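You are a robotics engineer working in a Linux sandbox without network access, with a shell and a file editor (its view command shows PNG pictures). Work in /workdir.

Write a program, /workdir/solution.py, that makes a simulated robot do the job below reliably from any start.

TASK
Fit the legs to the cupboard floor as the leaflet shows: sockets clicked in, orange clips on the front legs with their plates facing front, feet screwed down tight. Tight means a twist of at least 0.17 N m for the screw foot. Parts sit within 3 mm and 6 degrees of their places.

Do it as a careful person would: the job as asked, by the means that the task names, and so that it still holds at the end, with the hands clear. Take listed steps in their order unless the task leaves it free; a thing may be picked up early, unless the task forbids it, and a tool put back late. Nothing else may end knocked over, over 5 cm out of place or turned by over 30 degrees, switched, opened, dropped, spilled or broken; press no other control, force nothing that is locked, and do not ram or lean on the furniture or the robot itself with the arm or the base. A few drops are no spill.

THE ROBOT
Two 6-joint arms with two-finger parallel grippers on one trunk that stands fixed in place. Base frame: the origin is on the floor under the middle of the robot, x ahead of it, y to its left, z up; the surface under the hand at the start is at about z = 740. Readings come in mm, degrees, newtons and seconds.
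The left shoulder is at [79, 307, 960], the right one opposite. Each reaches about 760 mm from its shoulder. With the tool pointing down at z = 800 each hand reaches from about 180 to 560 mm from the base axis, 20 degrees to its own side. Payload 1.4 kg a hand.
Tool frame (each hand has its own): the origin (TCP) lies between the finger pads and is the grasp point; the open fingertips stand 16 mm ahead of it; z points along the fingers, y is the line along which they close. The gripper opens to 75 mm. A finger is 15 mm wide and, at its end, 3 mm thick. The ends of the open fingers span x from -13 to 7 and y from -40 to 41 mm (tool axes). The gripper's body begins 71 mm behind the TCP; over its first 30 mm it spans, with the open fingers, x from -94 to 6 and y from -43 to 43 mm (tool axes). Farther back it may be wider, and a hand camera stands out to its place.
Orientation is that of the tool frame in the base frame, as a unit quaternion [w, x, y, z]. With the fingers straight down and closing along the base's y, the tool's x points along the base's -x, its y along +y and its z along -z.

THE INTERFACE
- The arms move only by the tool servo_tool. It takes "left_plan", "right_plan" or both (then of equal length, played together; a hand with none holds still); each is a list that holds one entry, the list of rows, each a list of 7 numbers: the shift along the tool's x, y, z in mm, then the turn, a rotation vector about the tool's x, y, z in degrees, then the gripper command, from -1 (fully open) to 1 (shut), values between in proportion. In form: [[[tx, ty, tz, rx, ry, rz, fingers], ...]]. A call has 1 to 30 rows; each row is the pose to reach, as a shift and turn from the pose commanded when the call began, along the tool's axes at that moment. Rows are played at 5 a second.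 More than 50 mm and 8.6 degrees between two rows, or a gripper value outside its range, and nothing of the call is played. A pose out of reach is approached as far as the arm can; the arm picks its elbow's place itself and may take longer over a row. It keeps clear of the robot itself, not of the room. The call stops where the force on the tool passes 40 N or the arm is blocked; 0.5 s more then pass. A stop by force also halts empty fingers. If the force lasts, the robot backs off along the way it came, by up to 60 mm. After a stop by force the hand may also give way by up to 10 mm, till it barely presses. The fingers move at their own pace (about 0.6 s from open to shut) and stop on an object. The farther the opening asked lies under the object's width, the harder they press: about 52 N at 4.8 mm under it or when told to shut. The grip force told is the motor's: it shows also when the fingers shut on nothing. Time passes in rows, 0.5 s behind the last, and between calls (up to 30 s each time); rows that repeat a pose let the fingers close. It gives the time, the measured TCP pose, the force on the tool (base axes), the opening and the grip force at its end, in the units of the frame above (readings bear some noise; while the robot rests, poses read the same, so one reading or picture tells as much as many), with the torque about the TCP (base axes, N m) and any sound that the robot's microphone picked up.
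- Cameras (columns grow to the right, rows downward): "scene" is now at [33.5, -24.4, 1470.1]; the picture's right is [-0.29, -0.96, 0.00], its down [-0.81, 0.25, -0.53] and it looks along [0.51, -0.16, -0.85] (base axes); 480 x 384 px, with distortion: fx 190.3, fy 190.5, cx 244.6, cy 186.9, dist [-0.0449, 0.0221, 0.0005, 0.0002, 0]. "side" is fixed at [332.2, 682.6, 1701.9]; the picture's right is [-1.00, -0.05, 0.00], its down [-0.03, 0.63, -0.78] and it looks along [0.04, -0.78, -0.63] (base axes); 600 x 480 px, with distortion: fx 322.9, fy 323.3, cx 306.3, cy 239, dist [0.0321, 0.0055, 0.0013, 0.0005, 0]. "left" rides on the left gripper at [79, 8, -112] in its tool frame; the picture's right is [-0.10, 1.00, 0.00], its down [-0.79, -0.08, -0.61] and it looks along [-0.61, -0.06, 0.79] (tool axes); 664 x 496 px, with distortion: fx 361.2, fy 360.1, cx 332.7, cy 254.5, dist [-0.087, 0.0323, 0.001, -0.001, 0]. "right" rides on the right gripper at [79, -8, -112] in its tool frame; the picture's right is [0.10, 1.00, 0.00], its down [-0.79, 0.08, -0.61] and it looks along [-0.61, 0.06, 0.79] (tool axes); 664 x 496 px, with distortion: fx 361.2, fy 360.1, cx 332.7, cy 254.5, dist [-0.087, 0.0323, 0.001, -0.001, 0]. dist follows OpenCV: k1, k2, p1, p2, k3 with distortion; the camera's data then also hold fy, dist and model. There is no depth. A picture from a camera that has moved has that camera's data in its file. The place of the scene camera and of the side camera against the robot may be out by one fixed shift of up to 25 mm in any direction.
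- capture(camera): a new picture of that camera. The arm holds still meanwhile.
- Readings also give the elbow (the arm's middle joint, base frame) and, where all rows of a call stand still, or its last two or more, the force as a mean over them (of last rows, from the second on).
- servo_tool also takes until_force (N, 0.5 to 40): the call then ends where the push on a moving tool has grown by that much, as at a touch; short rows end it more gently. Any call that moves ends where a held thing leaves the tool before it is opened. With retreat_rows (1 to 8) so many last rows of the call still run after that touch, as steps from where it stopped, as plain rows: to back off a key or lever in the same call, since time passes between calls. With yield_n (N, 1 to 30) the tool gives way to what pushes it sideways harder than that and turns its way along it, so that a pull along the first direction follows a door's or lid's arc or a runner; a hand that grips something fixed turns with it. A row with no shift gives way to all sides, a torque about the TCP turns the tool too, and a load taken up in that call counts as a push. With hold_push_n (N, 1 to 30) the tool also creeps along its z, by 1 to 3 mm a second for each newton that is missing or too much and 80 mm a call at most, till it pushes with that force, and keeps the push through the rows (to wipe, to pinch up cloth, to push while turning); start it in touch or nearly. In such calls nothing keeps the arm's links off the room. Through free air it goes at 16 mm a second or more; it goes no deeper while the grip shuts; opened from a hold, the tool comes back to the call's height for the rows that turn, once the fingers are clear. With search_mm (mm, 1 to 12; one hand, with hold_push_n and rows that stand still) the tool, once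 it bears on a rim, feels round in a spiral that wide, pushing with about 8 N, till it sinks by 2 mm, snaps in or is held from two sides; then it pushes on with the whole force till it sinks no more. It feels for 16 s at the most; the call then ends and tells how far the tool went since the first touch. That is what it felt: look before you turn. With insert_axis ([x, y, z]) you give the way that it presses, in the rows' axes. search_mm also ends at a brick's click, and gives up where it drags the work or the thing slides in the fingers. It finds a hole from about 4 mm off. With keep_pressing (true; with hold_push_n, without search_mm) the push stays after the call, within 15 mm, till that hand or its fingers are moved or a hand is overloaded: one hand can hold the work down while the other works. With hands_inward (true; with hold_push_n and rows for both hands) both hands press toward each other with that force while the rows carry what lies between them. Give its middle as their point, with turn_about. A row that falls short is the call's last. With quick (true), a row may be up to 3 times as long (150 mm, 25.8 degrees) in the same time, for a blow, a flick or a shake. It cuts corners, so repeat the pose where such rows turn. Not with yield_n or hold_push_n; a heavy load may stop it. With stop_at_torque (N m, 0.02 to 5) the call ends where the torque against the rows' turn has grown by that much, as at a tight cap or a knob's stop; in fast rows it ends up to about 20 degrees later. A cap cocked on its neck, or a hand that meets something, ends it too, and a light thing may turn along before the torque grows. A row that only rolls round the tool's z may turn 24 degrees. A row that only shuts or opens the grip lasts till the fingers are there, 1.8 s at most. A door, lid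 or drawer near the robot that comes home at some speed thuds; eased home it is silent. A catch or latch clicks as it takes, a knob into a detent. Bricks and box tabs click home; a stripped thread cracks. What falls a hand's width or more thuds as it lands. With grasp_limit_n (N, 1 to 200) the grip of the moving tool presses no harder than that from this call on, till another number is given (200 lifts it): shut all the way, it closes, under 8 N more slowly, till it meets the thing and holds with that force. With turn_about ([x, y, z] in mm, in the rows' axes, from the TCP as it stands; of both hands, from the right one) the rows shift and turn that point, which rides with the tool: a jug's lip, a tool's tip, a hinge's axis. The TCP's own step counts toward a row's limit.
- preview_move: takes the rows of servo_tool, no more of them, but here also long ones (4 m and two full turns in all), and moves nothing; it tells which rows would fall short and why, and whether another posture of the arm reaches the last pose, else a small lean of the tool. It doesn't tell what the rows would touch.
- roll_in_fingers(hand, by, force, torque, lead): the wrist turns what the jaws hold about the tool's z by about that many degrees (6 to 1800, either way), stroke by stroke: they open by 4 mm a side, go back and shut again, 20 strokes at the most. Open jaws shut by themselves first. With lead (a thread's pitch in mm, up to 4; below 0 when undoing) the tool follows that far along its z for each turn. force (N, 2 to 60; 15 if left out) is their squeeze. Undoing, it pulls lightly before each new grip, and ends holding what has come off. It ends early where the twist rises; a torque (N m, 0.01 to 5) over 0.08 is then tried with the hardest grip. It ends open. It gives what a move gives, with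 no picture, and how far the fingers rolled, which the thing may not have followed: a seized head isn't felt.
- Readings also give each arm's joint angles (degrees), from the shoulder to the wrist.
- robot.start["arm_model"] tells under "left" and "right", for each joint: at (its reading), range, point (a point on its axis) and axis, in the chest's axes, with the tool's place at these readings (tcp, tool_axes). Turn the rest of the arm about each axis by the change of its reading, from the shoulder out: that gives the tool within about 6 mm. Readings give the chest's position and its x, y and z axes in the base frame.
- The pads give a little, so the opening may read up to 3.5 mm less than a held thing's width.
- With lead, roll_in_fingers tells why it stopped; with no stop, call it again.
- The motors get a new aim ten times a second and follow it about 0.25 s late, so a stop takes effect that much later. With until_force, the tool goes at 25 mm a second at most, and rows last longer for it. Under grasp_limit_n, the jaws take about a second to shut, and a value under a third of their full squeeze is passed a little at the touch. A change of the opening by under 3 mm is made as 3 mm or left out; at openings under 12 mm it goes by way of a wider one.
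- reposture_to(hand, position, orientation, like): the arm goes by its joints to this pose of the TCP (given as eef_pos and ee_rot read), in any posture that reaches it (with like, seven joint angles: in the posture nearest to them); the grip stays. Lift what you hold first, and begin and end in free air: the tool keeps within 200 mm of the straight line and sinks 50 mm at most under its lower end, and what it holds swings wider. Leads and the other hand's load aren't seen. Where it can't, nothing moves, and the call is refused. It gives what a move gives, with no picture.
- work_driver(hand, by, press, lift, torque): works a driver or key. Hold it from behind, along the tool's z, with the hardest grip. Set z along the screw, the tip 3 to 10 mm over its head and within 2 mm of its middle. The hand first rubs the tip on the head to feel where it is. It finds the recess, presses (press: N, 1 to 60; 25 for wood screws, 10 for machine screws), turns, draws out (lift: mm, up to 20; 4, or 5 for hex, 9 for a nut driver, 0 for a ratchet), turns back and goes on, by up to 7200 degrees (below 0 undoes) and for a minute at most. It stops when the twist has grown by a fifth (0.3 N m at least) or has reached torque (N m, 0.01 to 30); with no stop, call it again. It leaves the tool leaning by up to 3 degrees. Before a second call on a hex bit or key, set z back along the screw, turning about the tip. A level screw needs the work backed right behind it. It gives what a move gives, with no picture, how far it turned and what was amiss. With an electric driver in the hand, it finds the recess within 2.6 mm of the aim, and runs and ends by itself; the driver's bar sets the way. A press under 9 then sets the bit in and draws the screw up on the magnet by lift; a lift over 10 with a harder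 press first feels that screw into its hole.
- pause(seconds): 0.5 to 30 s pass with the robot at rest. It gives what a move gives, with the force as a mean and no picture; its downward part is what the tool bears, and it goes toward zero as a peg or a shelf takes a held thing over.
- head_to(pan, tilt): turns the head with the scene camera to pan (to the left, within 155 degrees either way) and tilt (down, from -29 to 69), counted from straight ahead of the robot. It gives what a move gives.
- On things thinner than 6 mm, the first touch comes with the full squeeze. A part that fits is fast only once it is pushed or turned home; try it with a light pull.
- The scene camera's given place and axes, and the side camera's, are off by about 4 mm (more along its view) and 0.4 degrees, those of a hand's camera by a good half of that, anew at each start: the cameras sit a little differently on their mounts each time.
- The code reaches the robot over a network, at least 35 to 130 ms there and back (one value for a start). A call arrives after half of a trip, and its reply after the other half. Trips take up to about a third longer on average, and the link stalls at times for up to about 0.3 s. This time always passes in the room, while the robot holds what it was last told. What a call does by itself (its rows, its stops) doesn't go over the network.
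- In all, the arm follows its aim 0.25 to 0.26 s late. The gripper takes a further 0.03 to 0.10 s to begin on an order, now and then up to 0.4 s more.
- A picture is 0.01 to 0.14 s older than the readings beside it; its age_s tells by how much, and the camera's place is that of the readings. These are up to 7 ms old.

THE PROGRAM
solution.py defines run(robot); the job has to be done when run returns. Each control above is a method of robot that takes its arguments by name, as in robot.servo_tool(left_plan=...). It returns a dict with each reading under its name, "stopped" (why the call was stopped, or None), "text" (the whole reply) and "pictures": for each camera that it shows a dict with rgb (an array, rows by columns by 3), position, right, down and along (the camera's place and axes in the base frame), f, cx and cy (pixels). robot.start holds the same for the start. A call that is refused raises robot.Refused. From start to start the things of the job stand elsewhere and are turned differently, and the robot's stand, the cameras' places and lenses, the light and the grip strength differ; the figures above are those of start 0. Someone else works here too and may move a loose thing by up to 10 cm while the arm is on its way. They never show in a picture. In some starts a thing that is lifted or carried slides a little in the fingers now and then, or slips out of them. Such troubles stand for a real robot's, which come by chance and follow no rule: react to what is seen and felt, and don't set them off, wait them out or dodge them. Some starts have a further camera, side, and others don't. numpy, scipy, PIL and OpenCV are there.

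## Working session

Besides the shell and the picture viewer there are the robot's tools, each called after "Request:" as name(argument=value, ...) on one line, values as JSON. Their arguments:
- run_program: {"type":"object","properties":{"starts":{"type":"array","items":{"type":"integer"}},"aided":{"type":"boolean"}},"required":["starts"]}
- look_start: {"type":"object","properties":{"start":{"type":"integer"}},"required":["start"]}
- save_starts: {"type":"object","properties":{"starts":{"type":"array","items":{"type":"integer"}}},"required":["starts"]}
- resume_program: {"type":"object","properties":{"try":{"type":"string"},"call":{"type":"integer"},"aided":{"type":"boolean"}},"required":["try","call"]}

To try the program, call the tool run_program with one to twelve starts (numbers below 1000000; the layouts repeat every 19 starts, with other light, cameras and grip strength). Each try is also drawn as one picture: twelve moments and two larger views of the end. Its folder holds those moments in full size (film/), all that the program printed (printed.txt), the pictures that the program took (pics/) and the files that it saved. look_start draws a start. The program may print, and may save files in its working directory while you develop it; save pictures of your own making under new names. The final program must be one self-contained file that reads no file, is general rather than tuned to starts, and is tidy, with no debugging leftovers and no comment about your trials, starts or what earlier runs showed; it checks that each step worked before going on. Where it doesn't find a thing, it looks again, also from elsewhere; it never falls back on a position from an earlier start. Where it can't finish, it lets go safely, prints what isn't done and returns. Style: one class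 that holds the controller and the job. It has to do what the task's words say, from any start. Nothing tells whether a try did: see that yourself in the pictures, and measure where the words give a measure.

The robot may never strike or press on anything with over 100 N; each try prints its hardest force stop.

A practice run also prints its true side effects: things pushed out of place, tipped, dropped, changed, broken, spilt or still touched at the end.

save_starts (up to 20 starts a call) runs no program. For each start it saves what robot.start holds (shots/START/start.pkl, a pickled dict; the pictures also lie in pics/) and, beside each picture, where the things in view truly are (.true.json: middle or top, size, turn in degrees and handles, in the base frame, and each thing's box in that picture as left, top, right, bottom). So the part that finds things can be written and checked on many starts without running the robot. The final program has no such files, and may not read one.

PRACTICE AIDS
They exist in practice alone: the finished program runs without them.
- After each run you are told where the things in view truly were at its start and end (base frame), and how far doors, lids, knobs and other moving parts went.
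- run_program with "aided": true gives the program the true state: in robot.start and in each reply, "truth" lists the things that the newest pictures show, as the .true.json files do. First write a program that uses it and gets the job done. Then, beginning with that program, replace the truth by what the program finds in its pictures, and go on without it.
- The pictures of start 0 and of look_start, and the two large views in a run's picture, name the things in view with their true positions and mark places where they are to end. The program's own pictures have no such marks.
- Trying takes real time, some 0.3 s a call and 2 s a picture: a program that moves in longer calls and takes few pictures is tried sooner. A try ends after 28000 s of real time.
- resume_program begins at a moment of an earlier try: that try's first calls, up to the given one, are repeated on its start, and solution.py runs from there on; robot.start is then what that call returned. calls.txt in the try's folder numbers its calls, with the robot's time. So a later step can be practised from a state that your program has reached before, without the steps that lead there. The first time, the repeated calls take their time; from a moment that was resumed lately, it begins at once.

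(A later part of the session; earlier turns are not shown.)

```bash
cd /workdir && sed -n 1,370p src/d_*.py
```

```text
# ---------------------------------------------------------------- the controller

# What is learnt about each arm: joint offsets, base shift and lean, camera mount, joint flex, joint play.
OFFSET, BASE, MOUNT, FLEX, PLAY = slice(0, 6), slice(6, 11), slice(11, 17), slice(17, 21), slice(21, 27)
ARM_STATE = {"left": slice(0, 27), "right": slice(27, 54)}
FLOOR_STATE = slice(54, 57)
ARM_MEAN = np.r_[np.zeros(17), 0.04, 0.03, 0.65, 1.0, np.zeros(6)]
PLAY_SPREAD = 0.12
ARM_SPREAD = np.r_[1, 1, 1, 2.5, 2.5, 2.5, 7, 7, 5, 0.3, 0.4, 3, 2.5, 3, 0.3, 0.3, 0.3,
                   0.02, 0.05, 0.2, 0.3, [PLAY_SPREAD] * 6]
HEADINGS = np.arange(-180, 180, 7.5)
PITCHES = np.arange(-35, 56, 5.0)
LEANS = np.array([[tool_pose((0, 0, 0), h, p) @ shift(*-PAD) for p in PITCHES] for h in HEADINGS])
FLOOR_VIEWS = [((330, -110, 1000), 25, 5), ((320, -60, 960), 75, 5), ((340, -130, 950), -15, 15),
               ((430, -80, 940), 20, 30)]
SHELF_VIEW = ((185, -130, 930), 0, 0)
BENCH_VIEWS = [((480, -180, 980), -30, 20), ((360, -380, 940), 60, 30), ((440, -380, 980), 90, -10),
               ((240, -300, 980), 30, 0), ((240, -260, 980), -30, 0), ((270, -250, 990), 0, -20)]
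SEARCH_SPOTS = [(270, -100), (550, -100), (550, -330), (270, -350)]
GRASP_SPREAD = np.array([2.5, 0.7, 2.5, 0.7, 3, 0.7, 5])  # shifts and turns in the fingers, then the part's own turn
PECKS = box(np.arange(-4, 4.1, 0.4), np.arange(-4, 4.1, 0.4), [0])[:, :2]
BENCH_GRID = np.arange(165, 760, 4.0), np.arange(-500, 520, 4.0)


def catch_chance(misses, slack, blur):
    """How likely a part is to go in when it comes down this far off."""
    return 1 / (1 + np.exp((np.linalg.norm(misses, axis=-1) - slack) / blur))


class Setback(Exception):
    """A step went wrong in a way that calls for a new look and a new plan."""


class LegFitter:
    """Fits sockets, legs, clips and feet to the cupboard floor, guided by the hand cameras."""

    def __init__(self, robot):
        self.robot = robot
        self.now = dict(robot.start)
        self.mount = {}
        for hand in SIDE:
            picture = robot.start["pictures"][hand]
            axes = Rotation.from_matrix(np.c_[picture["right"], picture["down"], picture["along"]])
            self.mount[hand] = inverse(self.reading(hand)) @ pose(axes.as_matrix(), picture["position"])
        self.state = np.r_[ARM_MEAN, ARM_MEAN, 0, 0, 0]
        self.spread = np.diag(np.r_[ARM_SPREAD, ARM_SPREAD, 15, 15, 4] ** 2)
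        self.looked_at = {hand: self.joints(hand) for hand in SIDE}
        self.fingers = {hand: -1.0 for hand in SIDE}
        self.held = {hand: None for hand in SIDE}
        self.parts, self.tried, self.lost_at = [], [], {}
        self.clicks = self.setbacks = 0
        self.floor_known = False
        self.leaflets, self.jig = [], None

    # ------------------------------------------------------------ where the hands truly are

    def reading(self, hand):
        w, x, y, z = self.now[hand + "_ee_rot"]
        return pose(Rotation.from_quat([x, y, z, w]).as_matrix(), self.now[hand + "_eef_pos"])

    def joints(self, hand):
        joints = arm_joints(hand, self.reading(hand))
        return np.delete(self.now[hand + "_joint angles"], 2) if np.isnan(joints).any() else joints

    def opening(self, hand):
        return self.now[hand + "_gripper_width"]

    def arm_errors(self, hand, joints, state):
        """What the joints truly stand at beyond their readings, and the true place of the arm's base."""
        own = state[ARM_STATE[hand]]
        flex = np.r_[0, own[FLEX], 0] * gravity_torques(hand, arm_frames(hand, joints))
        play = own[PLAY] * np.exp(-np.abs(joints - self.looked_at[hand]) / 3)
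        foot = shift(60, -300 * SIDE[hand], 960)
        return own[OFFSET] + flex + play, foot @ from_step(np.r_[own[BASE], 0]) @ inverse(foot)

    def tool(self, hand, joints=None, state=None):
        joints = self.joints(hand) if joints is None else joints
        errors, base = self.arm_errors(hand, joints, self.state if state is None else state)
        return base @ arm_frames(hand, joints + errors)[-1]

    def joints_for(self, hand, tool):
        """The joint readings at which the tool truly has this pose."""
        joints = arm_joints(hand, tool)
        for _ in range(2):
            errors, base = self.arm_errors(hand, np.nan_to_num(joints, nan=45), self.state)
            joints = arm_joints(hand, inverse(base) @ tool) - errors
        return joints

    def rough_joints(self, hand, tools):
        """The joints' true angles at many true tool poses, and roughly what they read there."""
        errors, base = self.arm_errors(hand, np.array([0.0, 40, 70, 50, 90, 0]), self.state)
        angles = arm_joints(hand, inverse(base) @ tools)
        return angles, angles - errors

    def room(self, hand, tools):
        """Roughly how many degrees the joints have left at true tool poses."""
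        angles, readings = self.rough_joints(hand, tools)
        room = np.minimum(readings - JOINT_LOW, JOINT_HIGH - readings).min(-1)
        return np.nan_to_num(np.minimum(room, angles[..., 2] - JOINT_LOW[2]), nan=-90)

    def robot_gap(self, hand, tools, opening):
        """How near the hand comes to the robot itself: truly, or by the readings, which the controller goes by."""
        read, points = arm_frames(hand, self.rough_joints(hand, tools)[1])[-1], gripper_points(opening)
        return np.fmin(to_robot(apply_each(tools, points)), to_robot(apply_each(read, points))).min(-1)

    def camera_mount(self, hand, state):
        return from_step(state[ARM_STATE[hand]][MOUNT]) @ self.mount[hand]

    def camera(self, view, state):
        return self.tool(view.hand, view.joints, state) @ self.camera_mount(view.hand, state)

    def floor(self, state=None):
        x, y, yaw = (self.state if state is None else state)[FLOOR_STATE]
        return upright(x, y, FLOOR_TOP, yaw)

    def seat(self, name, corner):
        return self.floor() @ shift(*CORNERS[corner], KINDS[name].seat)

    def pose_of(self, part):
        return part.pose if part.corner is None else self.seat(part.name, part.corner) @ part.pose

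    def middle_of(self, part):
        return apply(self.pose_of(part), [0, 0, part.kind.height / 2])

    def ground_height(self, places):
        local = (np.asarray(places)[..., :2] - self.floor()[:2, 3]) @ self.floor()[:2, :2]
        return np.where(np.all(np.abs(local) < FLOOR_HALF, -1), FLOOR_TOP, TABLE)

    def loose(self, name=None):
        return [p for p in self.parts if p.corner is None and name in (None, p.name) and not self.in_hand(p)]

    def in_hand(self, part):
        return any(part is held for held in self.held.values())

    def forget(self, part, near):
        """Strikes a part off as lost and notes where to look for it first."""
        self.parts = [p for p in self.parts if p is not part]
        self.lost_at[part.name] = np.array(near)

    def fitted(self, name, corner):
        return next((p for p in self.parts if p.name == name and p.corner == corner), None)

    def stack(self, corner):
        return [p for p in self.parts if p.corner == corner]

    def open_corners(self, name):
        return [c for c in range(KINDS[name].count) if not any(p.name == name and p.done for p in self.stack(c))]

    def missing(self, name):
        return KINDS[name].count - sum(part.name == name for part in self.parts)

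    # ------------------------------------------------------------ looking

    def photograph(self, hand):
        view = make_view(self.robot.capture(camera=hand)["pictures"][hand])
        view.hand, view.joints, view.opening = hand, self.joints(hand), self.opening(hand)
        view.ground_height = self.ground_height
        self.forget_play(view)
        self.aim(view)
        return view

    def forget_play(self, view):
        """The play in a joint is new once the joint has moved."""
        kept = np.ones(len(self.state))
        kept[ARM_STATE[view.hand]][PLAY] = np.exp(-np.abs(view.joints - self.looked_at[view.hand]) / 3)
        self.state *= kept
        self.spread = self.spread * np.outer(kept, kept) + np.diag((1 - kept ** 2) * PLAY_SPREAD ** 2)
        self.looked_at[view.hand] = view.joints

    def aim(self, view):
        """Sets a view's camera pose and its mask of the robot itself from what is known now."""
        view.camera = self.camera(view, self.state)
        view.from_world, view.from_tool = inverse(view.camera), inverse(self.camera_mount(view.hand, self.state))
        view.robot = paint(view, shelf_mask(view), gripper_solids(view.opening), view.from_tool, 3)

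    def to_camera(self, view, part):
        return view.from_tool @ part.grasp if part is self.held[view.hand] else view.from_world @ self.pose_of(part)

    def mask(self, view, ignore=(), subject=None):
        """The robot and the known parts, but for those to ignore and those that a subject stands out against."""
        mask = view.robot.copy()
        for part in self.parts:
            if any(part is other for other in ignore) or (self.in_hand(part) and part is not self.held[view.hand]):
                continue
            to_camera = self.to_camera(view, part)
            if subject is not None and subject.kind.shape.tone != part.kind.shape.tone:
                if apply(to_camera, [0, 0, part.kind.height])[2] > self.to_camera(view, subject)[2, 3]:
                    continue
            paint(view, mask, part.kind.solids, to_camera, 4)
        return mask

    def measure(self, view, shape, predict, mask, reaches, start=None):
        """Fits a shape whose camera-frame pose is predict(state); gives the fit and the state that it points to."""
        state = self.state
        for _ in range(3):
            expected = predict(state)
            slopes = np.stack([to_step(inverse(expected) @ predict(state + d)) for d in 1e-3 * np.eye(len(state))], 1)
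            slopes /= 1e-3
            mean = slopes @ (self.state - state)
            covariance = slopes @ self.spread @ slopes.T + np.diag([0.01] * 3 + [0.0004] * 3)
            first = None if start is None else to_step(inverse(expected) @ start) - mean
            fit = fit_shape(view, shape, lambda x: expected @ from_step(mean + x), covariance, mask, first, reaches)
            gain = self.spread @ slopes.T @ np.linalg.inv(covariance)
            state, start, reaches = self.state + gain @ fit.x, fit.to_camera, reaches[-2:]
            if fit.support < 0.6 or np.linalg.norm((mean + fit.x)[3:]) < 1:
                break
        fit.surprise = np.sqrt(fit.x @ np.linalg.solve(covariance, fit.x))
        fit.state, fit.spread = state, self.spread - gain @ (covariance - fit.covariance) @ gain.T
        return fit

    def learn(self, view, fit):
        self.state, self.spread = fit.state, (fit.spread + fit.spread.T) / 2
        from_tool, part = view.from_tool, self.held[view.hand]
        self.aim(view)
        if part is not None:
            part.grasp = inverse(view.from_tool) @ from_tool @ part.grasp

    def see_fingers(self, view):
        """Learns how the camera sits on the gripper from the open fingers."""
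        mask, shape = view.robot * 0, make_shape("dark", finger_solids(view.opening))
        mask[290:] = 1
        fit = self.measure(view, shape, lambda state: inverse(self.camera_mount(view.hand, state)), mask,
                           (9, 6, 4, 3, 2.5), slide_shape(view, shape, view.from_tool, mask, 22)[1])
        if fit.support > 0.7:
            self.learn(view, fit)
        return fit.support > 0.7

    def see_shelf(self, view):
        """Ties what is seen to the robot itself by its shelf's edge, in a view from over the shelf."""
        xs, ys = np.arange(-24, 24, 0.5), view.camera[1, 3] + np.arange(-70, 71, 5)
        spots = apply(view.from_world, box(xs, ys, [0]) + SHELF_EDGE).reshape(len(xs), len(ys), 3)
        grey, orange = (sample(image, project(view, spots)) for image in (view.grey, view.orange))
        change = np.abs(grey[4:] / (grey[:-4] + 1) - 1) + np.abs(orange[4:] - orange[:-4]) > 0.09
        firsts = np.where(change.any(0), change.argmax(0) + 4, -np.inf)
        middle = np.median(firsts)
        if middle < 6 or np.mean(np.abs(firsts - middle) < 6) < 0.6:
            return

        def edge_x(state):
            camera = self.camera(view, state)
            sight = camera[:3, :3] @ spots[min(int(middle), len(xs) - 1), len(ys) // 2]
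            return camera[0, 3] + sight[0] * (SHELF_EDGE[2] - camera[2, 3]) / sight[2]

        found = edge_x(self.state)
        slopes = np.array([edge_x(self.state + d) - found for d in 1e-3 * np.eye(len(self.state))]) / 1e-3
        gain = self.spread @ slopes / (slopes @ self.spread @ slopes + 1.5 ** 2)
        self.learn(view, Record(state=self.state + gain * (SHELF_EDGE[0] - found),
                                spread=self.spread - np.outer(gain, slopes @ self.spread)))

    def floor_shape(self, holes):
        """The floor, with or without its free holes, and the black parts fitted so far, which are also returned."""
        shape, shown = make_shape("dark", [], [], [rectangle(*FLOOR_HALF, 0)]), []
        for corner, (x, y) in enumerate(CORNERS):
            socket, leg = self.fitted("socket", corner), self.fitted("leg", corner)
            if socket is None and holes:
                shape.ground += [circle(3.9, 0, 12)[::-1] + peg + [x, y, 0] for peg in PEGS]
            for part in (p for p in (socket, leg) if p is not None and p.done):
                placed = shift(x, y, part.kind.seat) @ part.pose
                shape.solids += [apply(placed, solid) for solid in part.kind.shape.solids]
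                shape.marks += [apply(placed, mark) for mark in part.kind.shape.marks if leg is None]
                shown.append(part)
        return shape, shown

    def fit_floor(self, view, start=None):
        """Fits the floor where it is expected or, first by its rim alone, from a rough camera-frame pose."""
        def predict(state):
            return inverse(self.camera(view, state)) @ self.floor(state)

        shape, shown = self.floor_shape(holes=True)
        mask = self.mask(view, shown)
        if start is not None:
            rim = self.floor_shape(holes=False)[0]
            start = self.measure(view, rim, predict, mask, (30, 22, 16, 11, 7, 5, 3), start).to_camera
        return self.measure(view, shape, predict, mask, (7, 5, 3, 2.5), start)

    def loosen_floor(self, mm, degrees):
        self.spread[FLOOR_STATE, FLOOR_STATE] += np.diag([mm, mm, degrees]) ** 2

    def see_floor(self, view):
        """Corrects the arm and the floor from a view. True if the floor was seen about where it is held to be."""
        fit = self.fit_floor(view)
        if fit.count >= 60 and (fit.support < 0.7 or fit.surprise > 4.5):
            before, play = self.spread.copy(), np.arange(len(self.state))[ARM_STATE[view.hand]][PLAY]
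            self.loosen_floor(3, 1.2)
            self.spread[play, play] += 0.6 ** 2
            shape, shown = self.floor_shape(holes=False)
            expected = view.from_world @ self.floor()
            starts = expected, slide_shape(view, shape, expected, self.mask(view, shown), 44)[1]
            wide = max((self.fit_floor(view, start) for start in starts), key=lambda f: f.support)
            fit = wide if wide.support > max(fit.support - 0.03, 0.7) else fit
            self.spread = before
        if fit.support < 0.6 or fit.count < 60:
            return False
        self.learn(view, fit)
        return True

    def search_floor(self, view, moved):
        """Looks for the floor all over a view. Unless the floor may have moved, a mismatch is the arm's."""
        before = self.state.copy(), self.spread.copy()
        if self.floor_known:
            x, y, yaw = self.state[FLOOR_STATE]
            span = np.arange(-130, 131, 10.0)
            grid = x + span, y + span, yaw + np.arange(-40, 41, 5.0)
        else:
            grid = np.arange(260, 600, 12.0), np.arange(-260, 260, 12.0), np.arange(-180, 0, 6.0)
        fits = []
        places = sheet_candidates([view], rectangle(*FLOOR_HALF, 0), shift(z=FLOOR_TOP), *grid, 5)
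        for (x, y, yaw), half_turn in itertools.product(places, [0] if self.floor_known else [0, 180]):
            if moved:
                self.state[FLOOR_STATE] = x, y, yaw + half_turn
                self.loosen_floor(15, 4)
            fit = self.fit_floor(view, view.from_world @ upright(x, y, FLOOR_TOP, yaw + half_turn))
            fit.merit = fit.support * min(fit.count / 250, 1) + self.front_evidence(view, fit.to_camera)
            fits.append(fit)
            self.state, self.spread = before[0].copy(), before[1].copy()
        best = max(fits, key=lambda f: f.merit, default=None)
        if best is None or best.support < 0.8 or best.count < (120 if self.floor_known else 250) or best.surprise > 6:
            return False
        self.learn(view, best)
        self.floor_known = True
        return True

    @staticmethod
    def front_evidence(view, to_camera):
        """How much darker the floor is where the word FRONT should be than at the opposite edge."""
        ink = []
        for side in (-1, 1):
            spots = box(np.arange(-40, 41, 2), side * np.arange(68, 112, 2), [0])
            pixels = project(view, apply(to_camera, spots))
            grey = sample(view.grey, pixels[usable(view, view.robot, pixels)])
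            if len(grey) < 0.6 * len(spots):
                ink.append(0.07)
            else:
                ink.append(min(np.mean(grey < 0.7 * np.percentile(grey, 80)), 0.14))
        return ink[0] - ink[1]

    def locate(self, view, kind, guess, mask, reach):
        """Fits a part that rests near the guessed pose, turned any way."""
        middle, eye = apply(guess, [0, 0, kind.height / 2]), view.camera[:3, 3]
        shape = kind.rough
        if shape.tone == "dark" and middle[0] < SHADE_REACH:  # its lit top may be brighter than the shadow
            shape = make_shape("either", shape.solids, shape.marks)

        def placed(step):
            return shift(*middle) @ from_step(step) @ shift(*-middle) @ guess

        slid = [(*slide_shape(view, shape, view.from_world @ placed([0, 0, 0, 0, 0, yaw]), mask, reach), yaw)
                for yaw in np.arange(0, kind.period or 1, 15.0)]
        give = 3 if kind.tilt % 180 else 0.3
        spread, fits = np.diag([8, 8, 1 + give / 2, give, give, 15 if kind.period else 0.01]) ** 2, []
        for _, to_camera, yaw in sorted(slid, key=lambda s: -s[0])[:3]:
            sight = apply(view.camera @ to_camera, [0, 0, kind.height / 2]) - eye
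            spot = eye + sight * (middle[2] - eye[2]) / sight[2]
            base = shift(*-spot) @ placed(np.r_[spot - middle, 0, 0, yaw])
            fits.append(fit_shape(view, shape, lambda s: view.from_world @ shift(*spot) @ from_step(s) @ base,
                                  spread, mask))
        fit = max(fits, key=lambda f: f.support)
        fit.pose = view.camera @ fit.to_camera
        fit.moved = (apply(fit.pose, [0, 0, kind.height / 2]) - middle) * [1, 1, 0]
        fit.peg_hidden = kind is KINDS["leg"] and np.linalg.norm((eye - middle)[:2]) < 0.36 * (eye[2] - guess[2, 3])
        if not kind.tilt % 180:
            fit.pose = placed(np.r_[fit.moved, 0, 0, wrap(yaw_of(fit.pose) - yaw_of(guess))])
        return fit

    def guesses(self, views, kind, xs, ys):
        """Poses on the table or the floor at which such a part may rest, away from the known parts."""
        taken, guesses = [self.middle_of(p) for p in self.parts if not self.in_hand(p)], []
        for spot in part_candidates(views, kind, xs, ys):
            if all(np.linalg.norm((other - spot)[:2]) > 22 for other in taken):
                taken.append(spot)
```

```bash
cd /workdir && sed -n 371,720p src/d_*.py
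```

```text
                guesses.append((kind, shift(*spot) @ resting(kind, kind.tilt)))
        return guesses[:self.missing(kind.name) + 6]

    def find_parts(self, views, name, guesses):
        """Adds the missing parts of a name from those guesses that the nearest views bear out best."""
        found = []
        for kind, guess in guesses:
            corners = apply(guess, np.concatenate(kind.rough.solids))
            sights = [view for view in views
                      if usable(view, view.robot, project(view, apply(view.from_world, corners))).mean() > 0.85]
            sights.sort(key=lambda view: np.linalg.norm(view.camera[:3, 3] - guess[:3, 3]))
            fits = [self.locate(view, kind, guess, view.robot, 14 if kind.tilt else 8) for view in sights[:3]]
            agreeing = [f for f in fits if f.count >= 20 and np.linalg.norm(f.moved) < (25 if kind.tilt else 15)]
            if agreeing:
                best = max(agreeing, key=lambda f: f.support - 0.15 * f.peg_hidden)
                supports = [best.support] + [f.support for f in agreeing] + [0.4] * (len(fits) - len(agreeing))
                part = Record(name=name, kind=kind, pose=best.pose, corner=None, done=False)
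                found.append((np.mean(supports) - 0.05 * (kind is not KINDS[name]), part))
        added = []
        for support, part in sorted(found, key=lambda f: -f[0]):
            apart = all(np.linalg.norm((self.middle_of(p) - self.middle_of(part))[:2]) > 30 for p in added)
            if support > 0.62 and apart and len(added) < self.missing(name):
                added.append(part)
        self.parts += added
        return added

    def find_leaflet(self, views):
        x, y, _ = self.state[FLOOR_STATE]
        ring = rectangle(148, LEAFLET_HALF, 0) + [148, 0, 0]
        frame = pose(turn(1, LEAFLET_LEAN - 90), (0, 0, TABLE))
        found = sheet_candidates(views, ring, frame, x + np.arange(130, 400, 10.0), y + np.arange(-200, 201, 14.0),
                                 np.arange(-20, 21, 4.0), 4)
        places = np.array([p.pose[:3, 3] for p in self.parts]).reshape(-1, 3)
        for x, y, yaw in found:
            behind, across, _ = apply(inverse(upright(x, y, TABLE, yaw)), places).T
            if not np.any((behind > 0) & (np.abs(across) < LEAFLET_HALF)):
                self.leaflets.append(upright(x, y, TABLE, yaw))
                return

    def find_jig(self, views):
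        """Notes the neighbouring jig, known by its green rim and tab, and its leaflet as things to keep off."""
        spots = []
        for view in views:
            sight = rays(view, view.green[usable(view, view.robot, view.green)]) @ view.camera[:3, :3].T
            sight = sight[sight[:, 2] < -0.3]
            spots.append((view.camera[:3, 3] + sight * (TABLE + 8 - view.camera[2, 3]) / sight[:, 2:])[:, :2])
        spots = np.concatenate(spots)
        spots = spots[np.all((spots > [200, 150]) & (spots < [700, 600]), 1)]
        if len(spots) > 100:
            tip = np.percentile(spots[:, 1], 2)
            jig = shift(np.median(spots[spots[:, 1] < tip + 8, 0]), tip, TABLE)
            places = apply(inverse(jig), np.array([p.pose[:3, 3] for p in self.parts]).reshape(-1, 3))
            if np.all(to_box(places, *JIG_BOXES[0]) > 0):
                self.jig = jig
                self.leaflets.append(jig @ shift(*JIG_LEAFLET))

    # ------------------------------------------------------------ keeping clear

    def clearance(self, points, ignore=(), ground=True):
        """Distance from sets of world points (..., n, 3) to the nearest known obstacle, up to 60 mm."""
        gaps = np.minimum(to_robot(points), 60)
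        for leaflet in self.leaflets:
            local = apply(inverse(leaflet @ pose(turn(1, LEAFLET_LEAN))), points)
            gaps = np.minimum(gaps, to_box(local, (0, -LEAFLET_HALF, 0), (150, LEAFLET_HALF, 300)) - 6)
        low = points[..., 2] < FLOOR_TOP + 180
        points, near = points[low], [gaps[low]]
        if ground:
            near.append(points[:, 2] - TABLE)
            near.append(to_box(apply(inverse(self.floor()), points), -np.r_[FLOOR_HALF, 30], np.r_[FLOOR_HALF, 0]))
        if self.jig is not None:
            near += [to_box(points - self.jig[:3, 3], *bounds) for bounds in JIG_BOXES]
        bounds = points.min(0, initial=np.inf) - 96, points.max(0, initial=-np.inf) + 96
        for part in self.parts:
            x, y, z = middle = self.middle_of(part)
            around = np.all((bounds[0] < middle) & (middle < bounds[1]))
            if around and not self.in_hand(part) and not any(part is other for other in ignore):
                near += [to_post(points, x, y, radius, z - part.kind.height / 2 + top) for radius, top in part.kind.tiers]
        gaps[low] = np.min(near, 0)
        return gaps.min(-1)

    def widest(self, hand):
        return max(self.opening(hand), 37.5 * (1 - self.fingers[hand]))

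    def load_points(self, hand):
        """Points over the hand and what it holds, in the tool's frame."""
        points, part = gripper_points(self.widest(hand)), self.held[hand]
        if part is not None:
            rings = [circle(radius, z, 10) for radius, top in KINDS[part.name].tiers for z in (0, top / 2, top)]
            points = np.r_[points, apply(part.grasp, np.concatenate(rings))]
        return points

    def load_gap(self, hand, tools):
        """How near the hand or what it holds comes to the robot itself at true tool poses."""
        placed = apply_each(tools, self.load_points(hand))
        return np.minimum(to_robot(placed).min(-1), self.robot_gap(hand, tools, self.widest(hand)))

    def raised(self, hand, tool, height):
        """Joints for the tool lifted to a height, shifted or leant as far as the arm needs for that."""
        outward = tool[:2, 3] - [60, -300 * SIDE[hand]]
        outward /= np.linalg.norm(outward)
        options, changes = [], itertools.product(range(-80, 200, 20), range(0, 41, 5))
        for back, lean in sorted(changes, key=lambda change: abs(change[0]) + 4 * change[1]):
            leant = from_step([0, 0, 0, outward[1] * lean, -outward[0] * lean, 0])[:3, :3] @ tool[:3, :3]
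            options.append(pose(leant, np.r_[tool[:2, 3] - back * outward, max(height, tool[2, 3])]))
        for option in np.array(options)[self.room(hand, np.array(options)) > 3]:
            if self.load_gap(hand, option) > 10:
                return self.joints_for(hand, option)
        return None

    def ascent(self, hand, tool, height):
        """Joints on the way from a pose up to a height: first out from under the robot's shelf, then up."""
        if tool[2, 3] >= height:
            return []
        upward = np.array([shift(z=z) @ tool for z in np.linspace(0, height - tool[2, 3], 8)])
        out = next((x for x in range(0, 120, 8) if self.load_gap(hand, shift(x) @ upward).min() > 8), 0)
        tool = shift(out) @ tool
        return [self.joints_for(hand, tool)][:out] + [self.raised(hand, tool, height)]

    def route(self, hand, goal):
        """Joint readings along a clear way to the goal, or None."""
        start, first, last = self.tool(hand), self.joints(hand), self.joints_for(hand, goal)
        if np.isnan(last).any():
            return None
        points, best = self.load_points(hand), (6, None)

        def gaps_at(tools):
            return np.minimum(self.clearance(apply_each(tools, points)), self.load_gap(hand, tools))

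        tips = apply_each(np.array([start, goal]), points)
        ends, moves = gaps_at(np.array([start, goal])), tips[1] - tips[0]
        cruise = TABLE + 110 + max(start[2, 3] - tips[0, :, 2].min(), goal[2, 3] - tips[1, :, 2].min())
        heights = list(np.arange(cruise, cruise + 130, 25)) + [cruise - 25, cruise - 50, 0]
        if np.linalg.norm(moves, axis=1).max() < 80 or np.linalg.norm(moves[:, :2], axis=1).max() < 30:
            heights.insert(0, 0)
        for height in heights:
            stops = [first] + self.ascent(hand, start, height) + self.ascent(hand, goal, height)[::-1] + [last]
            if any(stop is None or np.isnan(stop).any() for stop in stops):
                continue
            way = self.way_through(hand, stops)
            tools = np.array([self.tool(hand, joints) for joints in way])
            placed, gaps = apply_each(tools, points), gaps_at(tools)
            moved = [np.linalg.norm(placed - placed[i], axis=-1).min(-1) for i in (0, -1)]
            gap = gaps[gaps < np.minimum(ends[0] + 0.15 * moved[0], ends[1] + 0.15 * moved[1]) - 3].min(initial=30)
            if gap >= 25:
                return way
            best = max(best, (gap, way), key=lambda option: option[0])
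        return best[1]

    @staticmethod
    def way_through(hand, stops):
        way = stops[:1]
        for a, b in zip(stops, stops[1:]):
            length = np.linalg.norm((arm_frames(hand, a)[-1] - arm_frames(hand, b)[-1])[:3, 3])
            way += list(np.linspace(a, b, int(max(length / 12, np.abs(b - a).max() / 3)) + 2)[1:])
        return way

    # ------------------------------------------------------------ moving

    def servo(self, hand, steps, **options):
        rows = [[float(v) for v in step] + [self.fingers[hand]] for step in steps]
        try:
            reply = self.robot.servo_tool(**{hand + "_plan": [rows]}, **options)
        except self.robot.Refused as refusal:
            raise Setback(f"a move was refused ({refusal})") from refusal
        self.now.update(reply)
        self.clicks += any(word in str(reply.get("heard")) for word in ("snap", "click"))
        part = self.held[hand]
        if part is not None and self.opening(hand) < part.kind.width - 6:
            self.held[hand] = None
            self.forget(part, self.tool(hand)[:2, 3])
            raise Setback(f"a {part.name} slipped out of the fingers")
        return reply

    def follow(self, hand, way, stride=32.0, **options):
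        """Plays a fine list of joint readings in rows of at most stride mm. False if it was stopped."""
        poses, rows = [self.reading(hand)] + [arm_frames(hand, joints)[-1] for joints in way], []
        last = poses[0]
        for here, following in zip(poses[1:], poses[2:] + [None]):
            step = None if following is None else to_step(inverse(last) @ following)
            if step is None or np.linalg.norm(step[:3]) > stride or np.linalg.norm(step[3:]) > 8:
                pieces = int(np.max(np.linalg.norm(to_step(inverse(last) @ here).reshape(2, 3), axis=1) / [45, 8])) + 1
                rows += [between(last, here, (i + 1) / pieces) for i in range(pieces)]
                last = here
        origin = poses[0]
        while rows:
            count = 1
            while count < min(len(rows), 30) and np.linalg.norm(to_step(inverse(origin) @ rows[count])[3:]) < 60:
                count += 1
            if self.servo(hand, [to_step(inverse(origin) @ row) for row in rows[:count]], **options)["stopped"]:
                return False
            origin, rows = rows[count - 1], rows[count:]
        return True

    def travel(self, hand, goal):
        """Goes to a true tool pose clear of everything known, the other arm out of the way."""
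        for _ in range(2):
            way = self.route(hand, goal)
            if way is None:
                return False
            self.follow(hand, way)
            miss = to_step(inverse(goal) @ self.tool(hand))
            if np.linalg.norm(miss[:3]) < 8 and np.linalg.norm(miss[3:]) < 4:
                return True
        return False

    def line(self, hand, goal, stride=12.0, **options):
        """Goes straight to a nearby true tool pose."""
        start = self.tool(hand)
        size = np.linalg.norm(to_step(inverse(start) @ goal).reshape(2, 3), axis=1)
        count = int(max(size[0] / stride, size[1] / 6)) + 1
        way = [self.joints_for(hand, between(start, goal, (i + 1) / count)) for i in range(count)]
        way = [joints for joints in way if not np.isnan(joints).any()]
        return self.follow(hand, way, stride, **options) and len(way) == count

    def settle(self, hand, goal, point=PAD, mm=0.7, degrees=0.7, tries=6, **options):
        """Goes to a nearby pose and corrects for the joints' friction, judged at a tool point."""
        for _ in range(tries):
            if not self.line(hand, goal, **options):
                return False
            here = self.tool(hand)
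            miss = (apply(goal, point) - apply(here, point)) * [1, 1, 0.5]
            if np.linalg.norm(miss) < mm and np.linalg.norm(to_step(inverse(goal) @ here)[3:]) < degrees:
                return True
        return np.linalg.norm(miss) < 3 * mm

    def set_fingers(self, hand, opening, **options):
        self.fingers[hand] = float(np.clip(1 - opening / 37.5, -1, 1))
        return self.servo(hand, [np.zeros(6)], **options)

    def park(self, hand):
        goal = tool_pose((270, -400 * SIDE[hand], 970), -25 * SIDE[hand], 0)
        return np.linalg.norm((goal - self.tool(hand))[:3, 3]) < 20 or self.travel(hand, goal)

    def take_turn(self, hand):
        """Sends the other arm out of this one's way."""
        return self.park("left" if hand == "right" else "right")

    # ------------------------------------------------------------ the survey

    def look_from(self, hand, position, heading, pitch):
        """A view from a pose given as for the right hand; the left takes its mirror image."""
        x, y, z = position
        goal = tool_pose((x, y * SIDE[hand], z), heading * SIDE[hand], pitch)
        joints = self.raised(hand, goal, z)
        if joints is not None:
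            self.travel(hand, self.tool(hand, joints))
        return self.photograph(hand)

    def look_at(self, hand, point, distance, heading=None):
        """A view of a point from about that far, along about that heading if one is given; None if out of reach."""
        aim = apply(self.camera_mount(hand, self.state), np.array([0, -0.25, 0.97]) * distance)
        tools = shift(*point) @ LEANS @ shift(*PAD) @ shift(*-aim)
        costs = self.awkwardness(hand, tools, 75, 0, [], wanted=40) + (PITCHES / 15) ** 2
        costs += self.blindness(hand, tools, (max(point[0] - distance / 4, SHELF_EDGE[0]), point[1], TABLE))
        if heading is not None:
            costs += (wrap(HEADINGS - heading)[:, None] / 25) ** 2
        best = np.unravel_index(costs.argmin(), costs.shape)
        if np.isinf(costs[best]) or not self.take_turn(hand) or not self.travel(hand, tools[best]):
            return None
        return self.photograph(hand)

    def survey(self):
        """Learns the arms' errors on the floor's holes and finds the parts."""
        views = []
        for hand in SIDE:
            self.park(hand)
        for hand in SIDE:
            self.take_turn(hand)
            fingers_seen = learnt = False
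            for outlook in FLOOR_VIEWS + [SHELF_VIEW] + BENCH_VIEWS:
                view = self.look_from(hand, *outlook)
                fingers_seen = fingers_seen or self.see_fingers(view)
                if learnt:
                    self.see_floor(view)
                else:
                    learnt = self.floor_known and self.search_floor(view, False) or self.search_floor(view, True)
                if outlook is SHELF_VIEW:
                    self.see_shelf(view)
                views.append(view)
        if not self.floor_known:
            return False
        for view in views:
            self.aim(view)
        for name in ("leg", "socket", "clip", "foot"):
            self.find_parts(views, name, self.guesses(views, KINDS[name], *BENCH_GRID))
        self.find_leaflet(views)
        self.find_jig(views)
        for name in KINDS:
            if self.missing(name):
                self.search(name)
        return True

    def find_strays(self, views, name, xs, ys):
        """Looks for missing parts however they may have come to rest, also on their corners."""
        kind = KINDS[name]
        guesses = [(kind, self.seat(name, corner) @ shift(z=z)) for corner in self.open_corners(name)
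                   for z in (THREAD_START * (name == "foot"), kind.travel) if self.fitted(name, corner) is None]
        if kind.shape.tone == "dark" and xs[0] < SHADE_REACH:  # no dark part stands out in the shelf's shadow
            spots = box([SHELF_HIGH[0] + 17], ys[::4], [TABLE])
            guesses += [(kind, shift(*spot)) for spot in spots if self.clearance(spot[None] + [0, 0, 30]) > 10]
        for variant in [kind] + [k for k in DROPPED if k.name == name]:
            guesses += self.guesses(views, variant, xs, ys)
        return self.find_parts(views, name, guesses)

    def search(self, name):
        """Looks for the missing parts of a name: round the place where one was lost, then all over the bench."""
        near, views = self.lost_at.pop(name, None), []

        def look(hand, x, y, distance, heading):
            view = self.look_at(hand, (x, y, TABLE), distance, heading)
            if view is not None:
                self.see_floor(view)
                views.append(view)

        def find(hand, xs, ys):
            fallen = [part for part in self.find_strays(views, name, xs, ys) if part.kind is not KINDS[name]]
            for part in fallen:
                look(hand, *self.middle_of(part)[:2], 230, None)
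            if fallen:
                self.parts = [p for p in self.parts if not any(p is part for part in fallen)]
                self.find_strays(views, name, xs, ys)

        if near is not None:
            hand, span = "left" if near[1] > 0 else "right", np.arange(-170, 171, 4.0)
            self.set_fingers(hand, 75)
            for heading in (-45, 45, 0):
                look(hand, *near, 380, heading)
            find(hand, near[0] + span, near[1] + span)
        for hand in SIDE:
            if self.missing(name):
                self.set_fingers(hand, 75)
                for (x, y), heading in itertools.product(SEARCH_SPOTS, (-30, 60)):
                    look(hand, x, y * SIDE[hand], 340, (heading - 20 * (self.setbacks % 4)) * SIDE[hand])
                find(hand, *BENCH_GRID)

    def find_floor(self, view):
        """True if a view shows the floor where it is expected; else the floor is looked for anew from farther off."""
        if self.see_floor(view):
            return True
        middle = self.floor()[:3, 3]
        for heading in (0, 45, -45):
            view = self.look_at(view.hand, middle, 420, heading) or view
            if self.see_floor(view) or self.search_floor(view, True):
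                return False
        raise Setback("the cupboard floor can't be made out")
```

```bash
cd /workdir && sed -n 1,260p src/e_*.py
```

```text
    # ------------------------------------------------------------ choosing grasps

    def awkwardness(self, hand, tools, opening, rise, ignore, wanted=12):
        """How hard it is for a hand to come down by rise to each of these tool poses; inf if it can't."""
        room = np.minimum(self.room(hand, tools), self.room(hand, lifted(tools, rise)))
        costs, near = np.full(room.shape, np.inf), room > 2
        if near.any():
            points, tools = gripper_points(opening), tools[near]
            tops = lifted(tools, rise)
            own = np.minimum(self.robot_gap(hand, tools, opening), self.robot_gap(hand, tops, opening))
            gaps = [0.6 * own - 1.5, self.clearance(apply_each(tools, points[points[:, 2] < -10]), ignore)]
            for share in (0, 0.4, 0.8) if np.any(tops[:, 0, 3] > tools[:, 0, 3] + 5) else (0,):
                gaps.append(self.clearance(apply_each(tools + share * (tops - tools), points), ignore, ground=False))
            gap = np.min(gaps, 0)
            sway = np.nan_to_num(arm_joints(hand, tools)[:, 4] - 90)
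            cost = 30 / room[near] + np.maximum(wanted - gap, 0) ** 2 / wanted + (sway / 40) ** 2
            costs[near] = np.where(gap > -3, cost, np.inf)
        return costs

    def blindness(self, hand, tools, point):
        """How badly the robot's shelf hides a point from the camera at each of these tool poses."""
        eyes = (tools @ self.mount[hand])[..., :3, 3]
        return np.clip(6 - shelf_gap(eyes, np.subtract(point, eyes)) / 2, 0, 20)

    def lean_costs(self, hand, point, opening, rise, ignore):
        """Awkwardness of each heading and pitch for a hand whose pads meet at a point."""
        tools = shift(*point) @ LEANS
        costs = self.awkwardness(hand, tools, opening, rise, ignore) + ((PITCHES - 18) / 22) ** 2
        return costs + np.minimum(self.blindness(hand, lifted(tools, rise), point), 5)

    def table_costs(self, part, place):
        kind = part.kind
        return {hand: self.lean_costs(hand, apply(place, [0, 0, kind.grip]), kind.opening, kind.rise, [part])
                for hand in SIDE}

    def corner_costs(self, name, corner):
        kind, ignore = KINDS[name], self.stack(corner) + [p for p in self.loose(name) if self.on_floor(p)]
        point = apply(self.seat(name, corner), [0, 0, kind.grip])
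        overhead = 25 * (name == "leg") * (PITCHES < -5)  # held like that, a leg hides its square peg from the camera
        return {hand: self.lean_costs(hand, point, kind.width + 14, kind.travel + kind.hover, ignore) + overhead
                for hand in SIDE}

    def on_floor(self, part):
        return self.ground_height(part.pose[:3, 3]) > TABLE

    def repeat_costs(self, hand, part, headings):
        """What speaks against headings from which the hand has tried for this part before."""
        earlier = [heading for by, heading, spot in self.tried
                   if by == hand and np.linalg.norm(spot - part.pose[:3, 3]) < 25]
        return 6 * np.exp(-(wrap(np.subtract.outer(headings, earlier)) / 25) ** 2).sum(-1)

    def grip_costs(self, hand, part, place):
        costs = self.repeat_costs(hand, part, HEADINGS)
        if part.name == "clip":  # the fingers have to keep off its plate and its gap
            skew = np.abs(wrap(HEADINGS - yaw_of(place) - 90, 180))
            costs += np.where(skew < 33, (skew / 12) ** 2, np.inf)
        return costs[:, None]

    def pair_up(self, part, start, pick_costs, end, put_costs):
        """The cheapest grasp that serves at both ends, given each hand's costs there."""
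        period, ways = part.kind.period or 7.5, []
        steps = {int(round((yaw_of(end) - yaw_of(start) + spin) / 7.5)) for spin in np.arange(0, 360, period)}
        for hand in SIDE:
            costs = pick_costs[hand] + self.grip_costs(hand, part, start)
            costs += np.min([np.roll(put_costs[hand], -step, 0) for step in steps], 0)
            heading, pitch = np.unravel_index(costs.argmin(), costs.shape)
            ways.append(Record(part=part, hand=hand, heading=HEADINGS[heading], pitch=PITCHES[pitch],
                               cost=costs[heading, pitch], corner=None, place=end))
        return min(ways, key=lambda way: way.cost)

    def free_places(self, part):
        """Places where a part can be stood for a while, the handiest for both arms first."""
        spots = [apply(self.floor(), [x, 5, 0]) for x in (0, -50, 50) if part.name != "foot"]
        spots += sorted(box(range(240, 480, 40), range(-280, 281, 40), [TABLE]), key=lambda s: np.hypot(s[0] - 300, s[1]))
        places = []
        for spot in spots:
            clear = self.clearance(spot + [[0, 0, 5]], [part], ground=False) > 50
            level = np.all(self.ground_height(spot + circle(45, 0, 12)) == round(spot[2]))
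            if clear and level and all(np.linalg.norm(spot - p[:3, 3]) > 45 for p in places):
                places.append(upright(*spot))
        return places[:10]

    def effort(self, part, corner):
        """Roughly what it takes to pick a part up and to put one on a corner."""
        ends = self.table_costs(part, part.pose), self.corner_costs(part.name, corner)
        return sum(min(60, *(costs[hand].min() for hand in SIDE)) for costs in ends)

    def first_of(self, moves):
        """Which move to make first: an easy one that is not in the way of the others, or that they would hinder."""
        efforts, harm = np.array([self.effort(*move) for move in moves]), np.zeros((len(moves), len(moves)))
        for i, j in itertools.permutations(range(len(moves)), 2):
            part, corner = moves[i]
            place, part.pose, part.corner = part.pose, np.eye(4), corner
            harm[i, j] = self.effort(*moves[j]) - efforts[j]
            part.pose, part.corner = place, None
        on_floor = np.array([self.on_floor(part) for part, _ in moves])
        return np.argmin((harm - harm.T).sum(1) + (efforts / 13) ** 3 - 150 * on_floor)

    def plan(self, name):
        """The next move: a loose part straight to a free corner, or first to a place where it is easier to take."""
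        parts, corners = self.loose(name), self.open_corners(name)
        picks = [self.table_costs(part, part.pose) for part in parts]
        puts = {corner: self.corner_costs(name, corner) for corner in corners}
        ways = {(index, corner): self.pair_up(part, part.pose, picks[index], self.seat(name, corner), puts[corner])
                for index, part in enumerate(parts) for corner in corners}
        pairings = [list(enumerate(order)) for order in itertools.permutations(corners, len(parts))]
        pairing = min(pairings, key=lambda pairs: sum(min(ways[pair].cost, 40) for pair in pairs))

        index, corner = pairing[self.first_of([(parts[index], corner) for index, corner in pairing])]
        part, best = parts[index], ways[index, corner]
        best.corner = corner
        best.cost += 25 * (name == "leg" and part.pose[0, 3] < SHADE_REACH)  # its peg doesn't show in the shadow
        for place in self.free_places(part) if best.cost > 20 else []:
            there = self.table_costs(part, place)
            for yaw in np.arange(0, part.kind.period or 1, 15):
                rest = place @ upright(0, 0, 0, yaw)
                way = self.pair_up(part, part.pose, picks[index], rest, there)
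                way.cost += 8 + self.pair_up(part, rest, there, self.seat(name, corner), puts[corner]).cost
                best = min(best, way, key=lambda option: option.cost)
        if np.isinf(best.cost):
            self.forget(part, part.pose[:2, 3])
            raise Setback(f"no hand can take a {name} to its corner")
        return best

    def plan_righting(self, part):
        """The grasp across a fallen part, and the place, that let a hand turn it toward upright most easily."""
        kind, pitches, ways = part.kind, np.arange(-35, 51, 5.0), []
        point, rest = apply(part.pose, [0, 0, kind.grip]), resting(kind, kind.righted)
        spins = np.array([upright(0, 0, 0, spin) for spin in HEADINGS[::2]])[:, None] @ rest
        places = self.free_places(part)[:5]
        for hand, spin, side in itertools.product(SIDE, np.arange(0, 360, kind.period or 45), (-90, 90)):
            lying = part.pose @ upright(0, 0, 0, spin)
            heading = yaw_of(lying) + side
            tools = np.array([tool_pose(point, heading, pitch) @ shift(*-PAD) for pitch in pitches])
            picks = self.awkwardness(hand, tools, kind.opening, kind.rise, [part], 8)
            picks += self.repeat_costs(hand, part, heading) + self.blindness(hand, lifted(tools, kind.rise), point)
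            for place in places if np.isfinite(picks).any() else []:
                puts = self.awkwardness(hand, place @ spins @ inverse(lying) @ tools, kind.width + 14, 30, [part], 8)
                costs = picks + puts.min(0)
                ways.append(Record(cost=costs.min(), hand=hand, heading=heading, pitch=pitches[costs.argmin()],
                                   lying=lying, place=place, rest=rest))
        best = min(ways, key=lambda way: way.cost, default=None)
        if best is None or np.isinf(best.cost):
            self.forget(part, point[:2])
            raise Setback(f"no hand can stand a fallen {part.name} up")
        return best

    def handiest(self, hand, poses, rise, ignore):
        """Which of these poses of the held part is the handiest."""
        part = self.held[hand]
        costs = self.awkwardness(hand, np.array(poses) @ inverse(part.grasp), part.kind.width + 14, rise, ignore)
        return None if np.isinf(costs.min()) else costs.argmin()

    # ------------------------------------------------------------ taking hold

    def see_part(self, view, part):
        """Corrects a loose part's place from a view. Gives how far it was off, or None if it isn't seen."""
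        if shelf_gap(view.camera[:3, 3], self.middle_of(part) - view.camera[:3, 3]) < 0:
            return None
        fit = self.locate(view, part.kind, part.pose, self.mask(view, [part], part), 36)
        if fit.support < 0.6 or fit.count < 25:
            return None
        moved, spun = np.linalg.norm(fit.moved), abs(wrap(yaw_of(fit.pose) - yaw_of(part.pose), 90))
        part.pose = shift(*fit.moved) @ part.pose if fit.peg_hidden and moved < 7 and spun > 10 else fit.pose
        return moved

    def see_held(self, view):
        """Corrects how the held part sits in the fingers from a view."""
        part = self.held[view.hand]
        pivot = shift(*apply(inverse(part.grasp), PAD))
        axes, mask = pose(part.grasp[:3, :3].T), self.mask(view, [part], part)

        def place(x):
            return part.grasp @ pivot @ axes @ from_step(x[:6]) @ inverse(axes) @ upright(0, 0, 0, x[6]) @ inverse(pivot)

        def fit_within(spread, reaches):
            return fit_shape(view, part.kind.shape, lambda x: view.from_tool @ place(x), spread, mask, reaches=reaches)

        fit = fit_within(part.spread, (5, 3, 2.5, 2.5))
        for scale, reaches in ((1, (10, 7, 5, 3, 2.5)), (2, (22, 16, 11, 7, 5, 3, 2.5))):
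            if fit.support < 0.88:
                wider = fit_within(np.diag(scale * GRASP_SPREAD) ** 2, reaches)
                fit = wider if wider.support > fit.support + 0.08 else fit
        if fit.support > 0.55:
            part.grasp, part.spread = place(fit.x), fit.covariance + np.diag(0.15 * GRASP_SPREAD) ** 2

    def pick(self, hand, part, heading, pitch):
        kind = part.kind
        self.tried.append((hand, heading, part.pose[:3, 3]))
        self.take_turn(hand)
        self.fingers[hand] = 1 - kind.opening / 37.5

        def grip_pose(rise=0.0):
            return lifted(tool_pose(apply(part.pose, [0, 0, kind.grip]), heading, pitch) @ shift(*-PAD), rise)

        def hover():
            if np.isinf(self.awkwardness(hand, grip_pose()[None], kind.opening, kind.rise, [part])[0]):
                raise Setback(f"a {part.name} has to be taken another way")
            if not self.travel(hand, grip_pose(kind.rise)):
                raise Setback(f"the way to a {part.name} is blocked")

        for _ in range(3):
            hover()
            moved = self.see_part(self.photograph(hand), part)
            if moved is None:
                view = self.look_at(hand, self.middle_of(part), 240)
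                if view is None or self.see_part(view, part) is None:
                    self.forget(part, part.pose[:2, 3])
                    raise Setback(f"a {part.name} is not where it was")
                hover()
            if moved is None or moved < 7:
                break
        self.line(hand, grip_pose(kind.rise))
        if not self.settle(hand, grip_pose(), mm=1.2, degrees=1.5, tries=4, until_force=16):
            raise Setback(f"the fingers did not get round a {part.name}")
        self.set_fingers(hand, 0, grasp_limit_n=200)
        if not kind.width - 5 < self.opening(hand) < kind.width + 3:
            self.set_fingers(hand, kind.opening)
            self.forget(part, part.pose[:2, 3])
            raise Setback(f"the fingers missed a {part.name}")
        part.grasp, part.spread = inverse(self.tool(hand)) @ part.pose, np.diag(GRASP_SPREAD) ** 2
        part.grasp[1, 3] -= apply(part.grasp, [0, 0, kind.grip])[1]
        self.held[hand] = part
        self.see_held(self.photograph(hand))
        self.line(hand, lifted(self.tool(hand), max(28, kind.travel + 8) if self.on_floor(part) else 28))

    def let_go(self, hand):
        part, self.held[hand] = self.held[hand], None
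        self.set_fingers(hand, part.kind.width + 14)

    def rise(self, hand, mm):
        self.line(hand, shift(z=mm) @ self.tool(hand))

    def set_down(self, hand, poses):
        """Puts the held part down in the handiest of these poses. False if the hand can't get to any."""
        part, choice = self.held[hand], self.handiest(hand, poses, 30, [])
        if choice is None or not self.travel(hand, shift(z=25) @ poses[choice] @ inverse(part.grasp)):
            return False
        view = self.photograph(hand)
        self.see_floor(view)
        self.see_held(view)
        goal = poses[choice] @ inverse(part.grasp)
        self.settle(hand, shift(z=8) @ goal, mm=1.5, tries=3)
        self.line(hand, shift(z=-12) @ goal, 2, until_force=8)
        part.pose = shift(*(self.tool(hand) @ part.grasp - poses[choice])[:2, 3]) @ poses[choice]
        self.let_go(hand)
        self.rise(hand, KINDS[part.name].rise + 10)
        if part.kind.tilt:
            self.forget(part, part.pose[:2, 3])
        else:
            part.kind = KINDS[part.name]
        return True

    def stand_up(self, part):
        way = self.plan_righting(part)
        part.pose = way.lying
        self.pick(way.hand, part, way.heading, way.pitch)
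        if not self.set_down(way.hand, [way.place @ upright(0, 0, 0, spin) @ way.rest for spin in HEADINGS]):
            raise Setback(f"a fallen {part.name} can't be brought to a free place")
```

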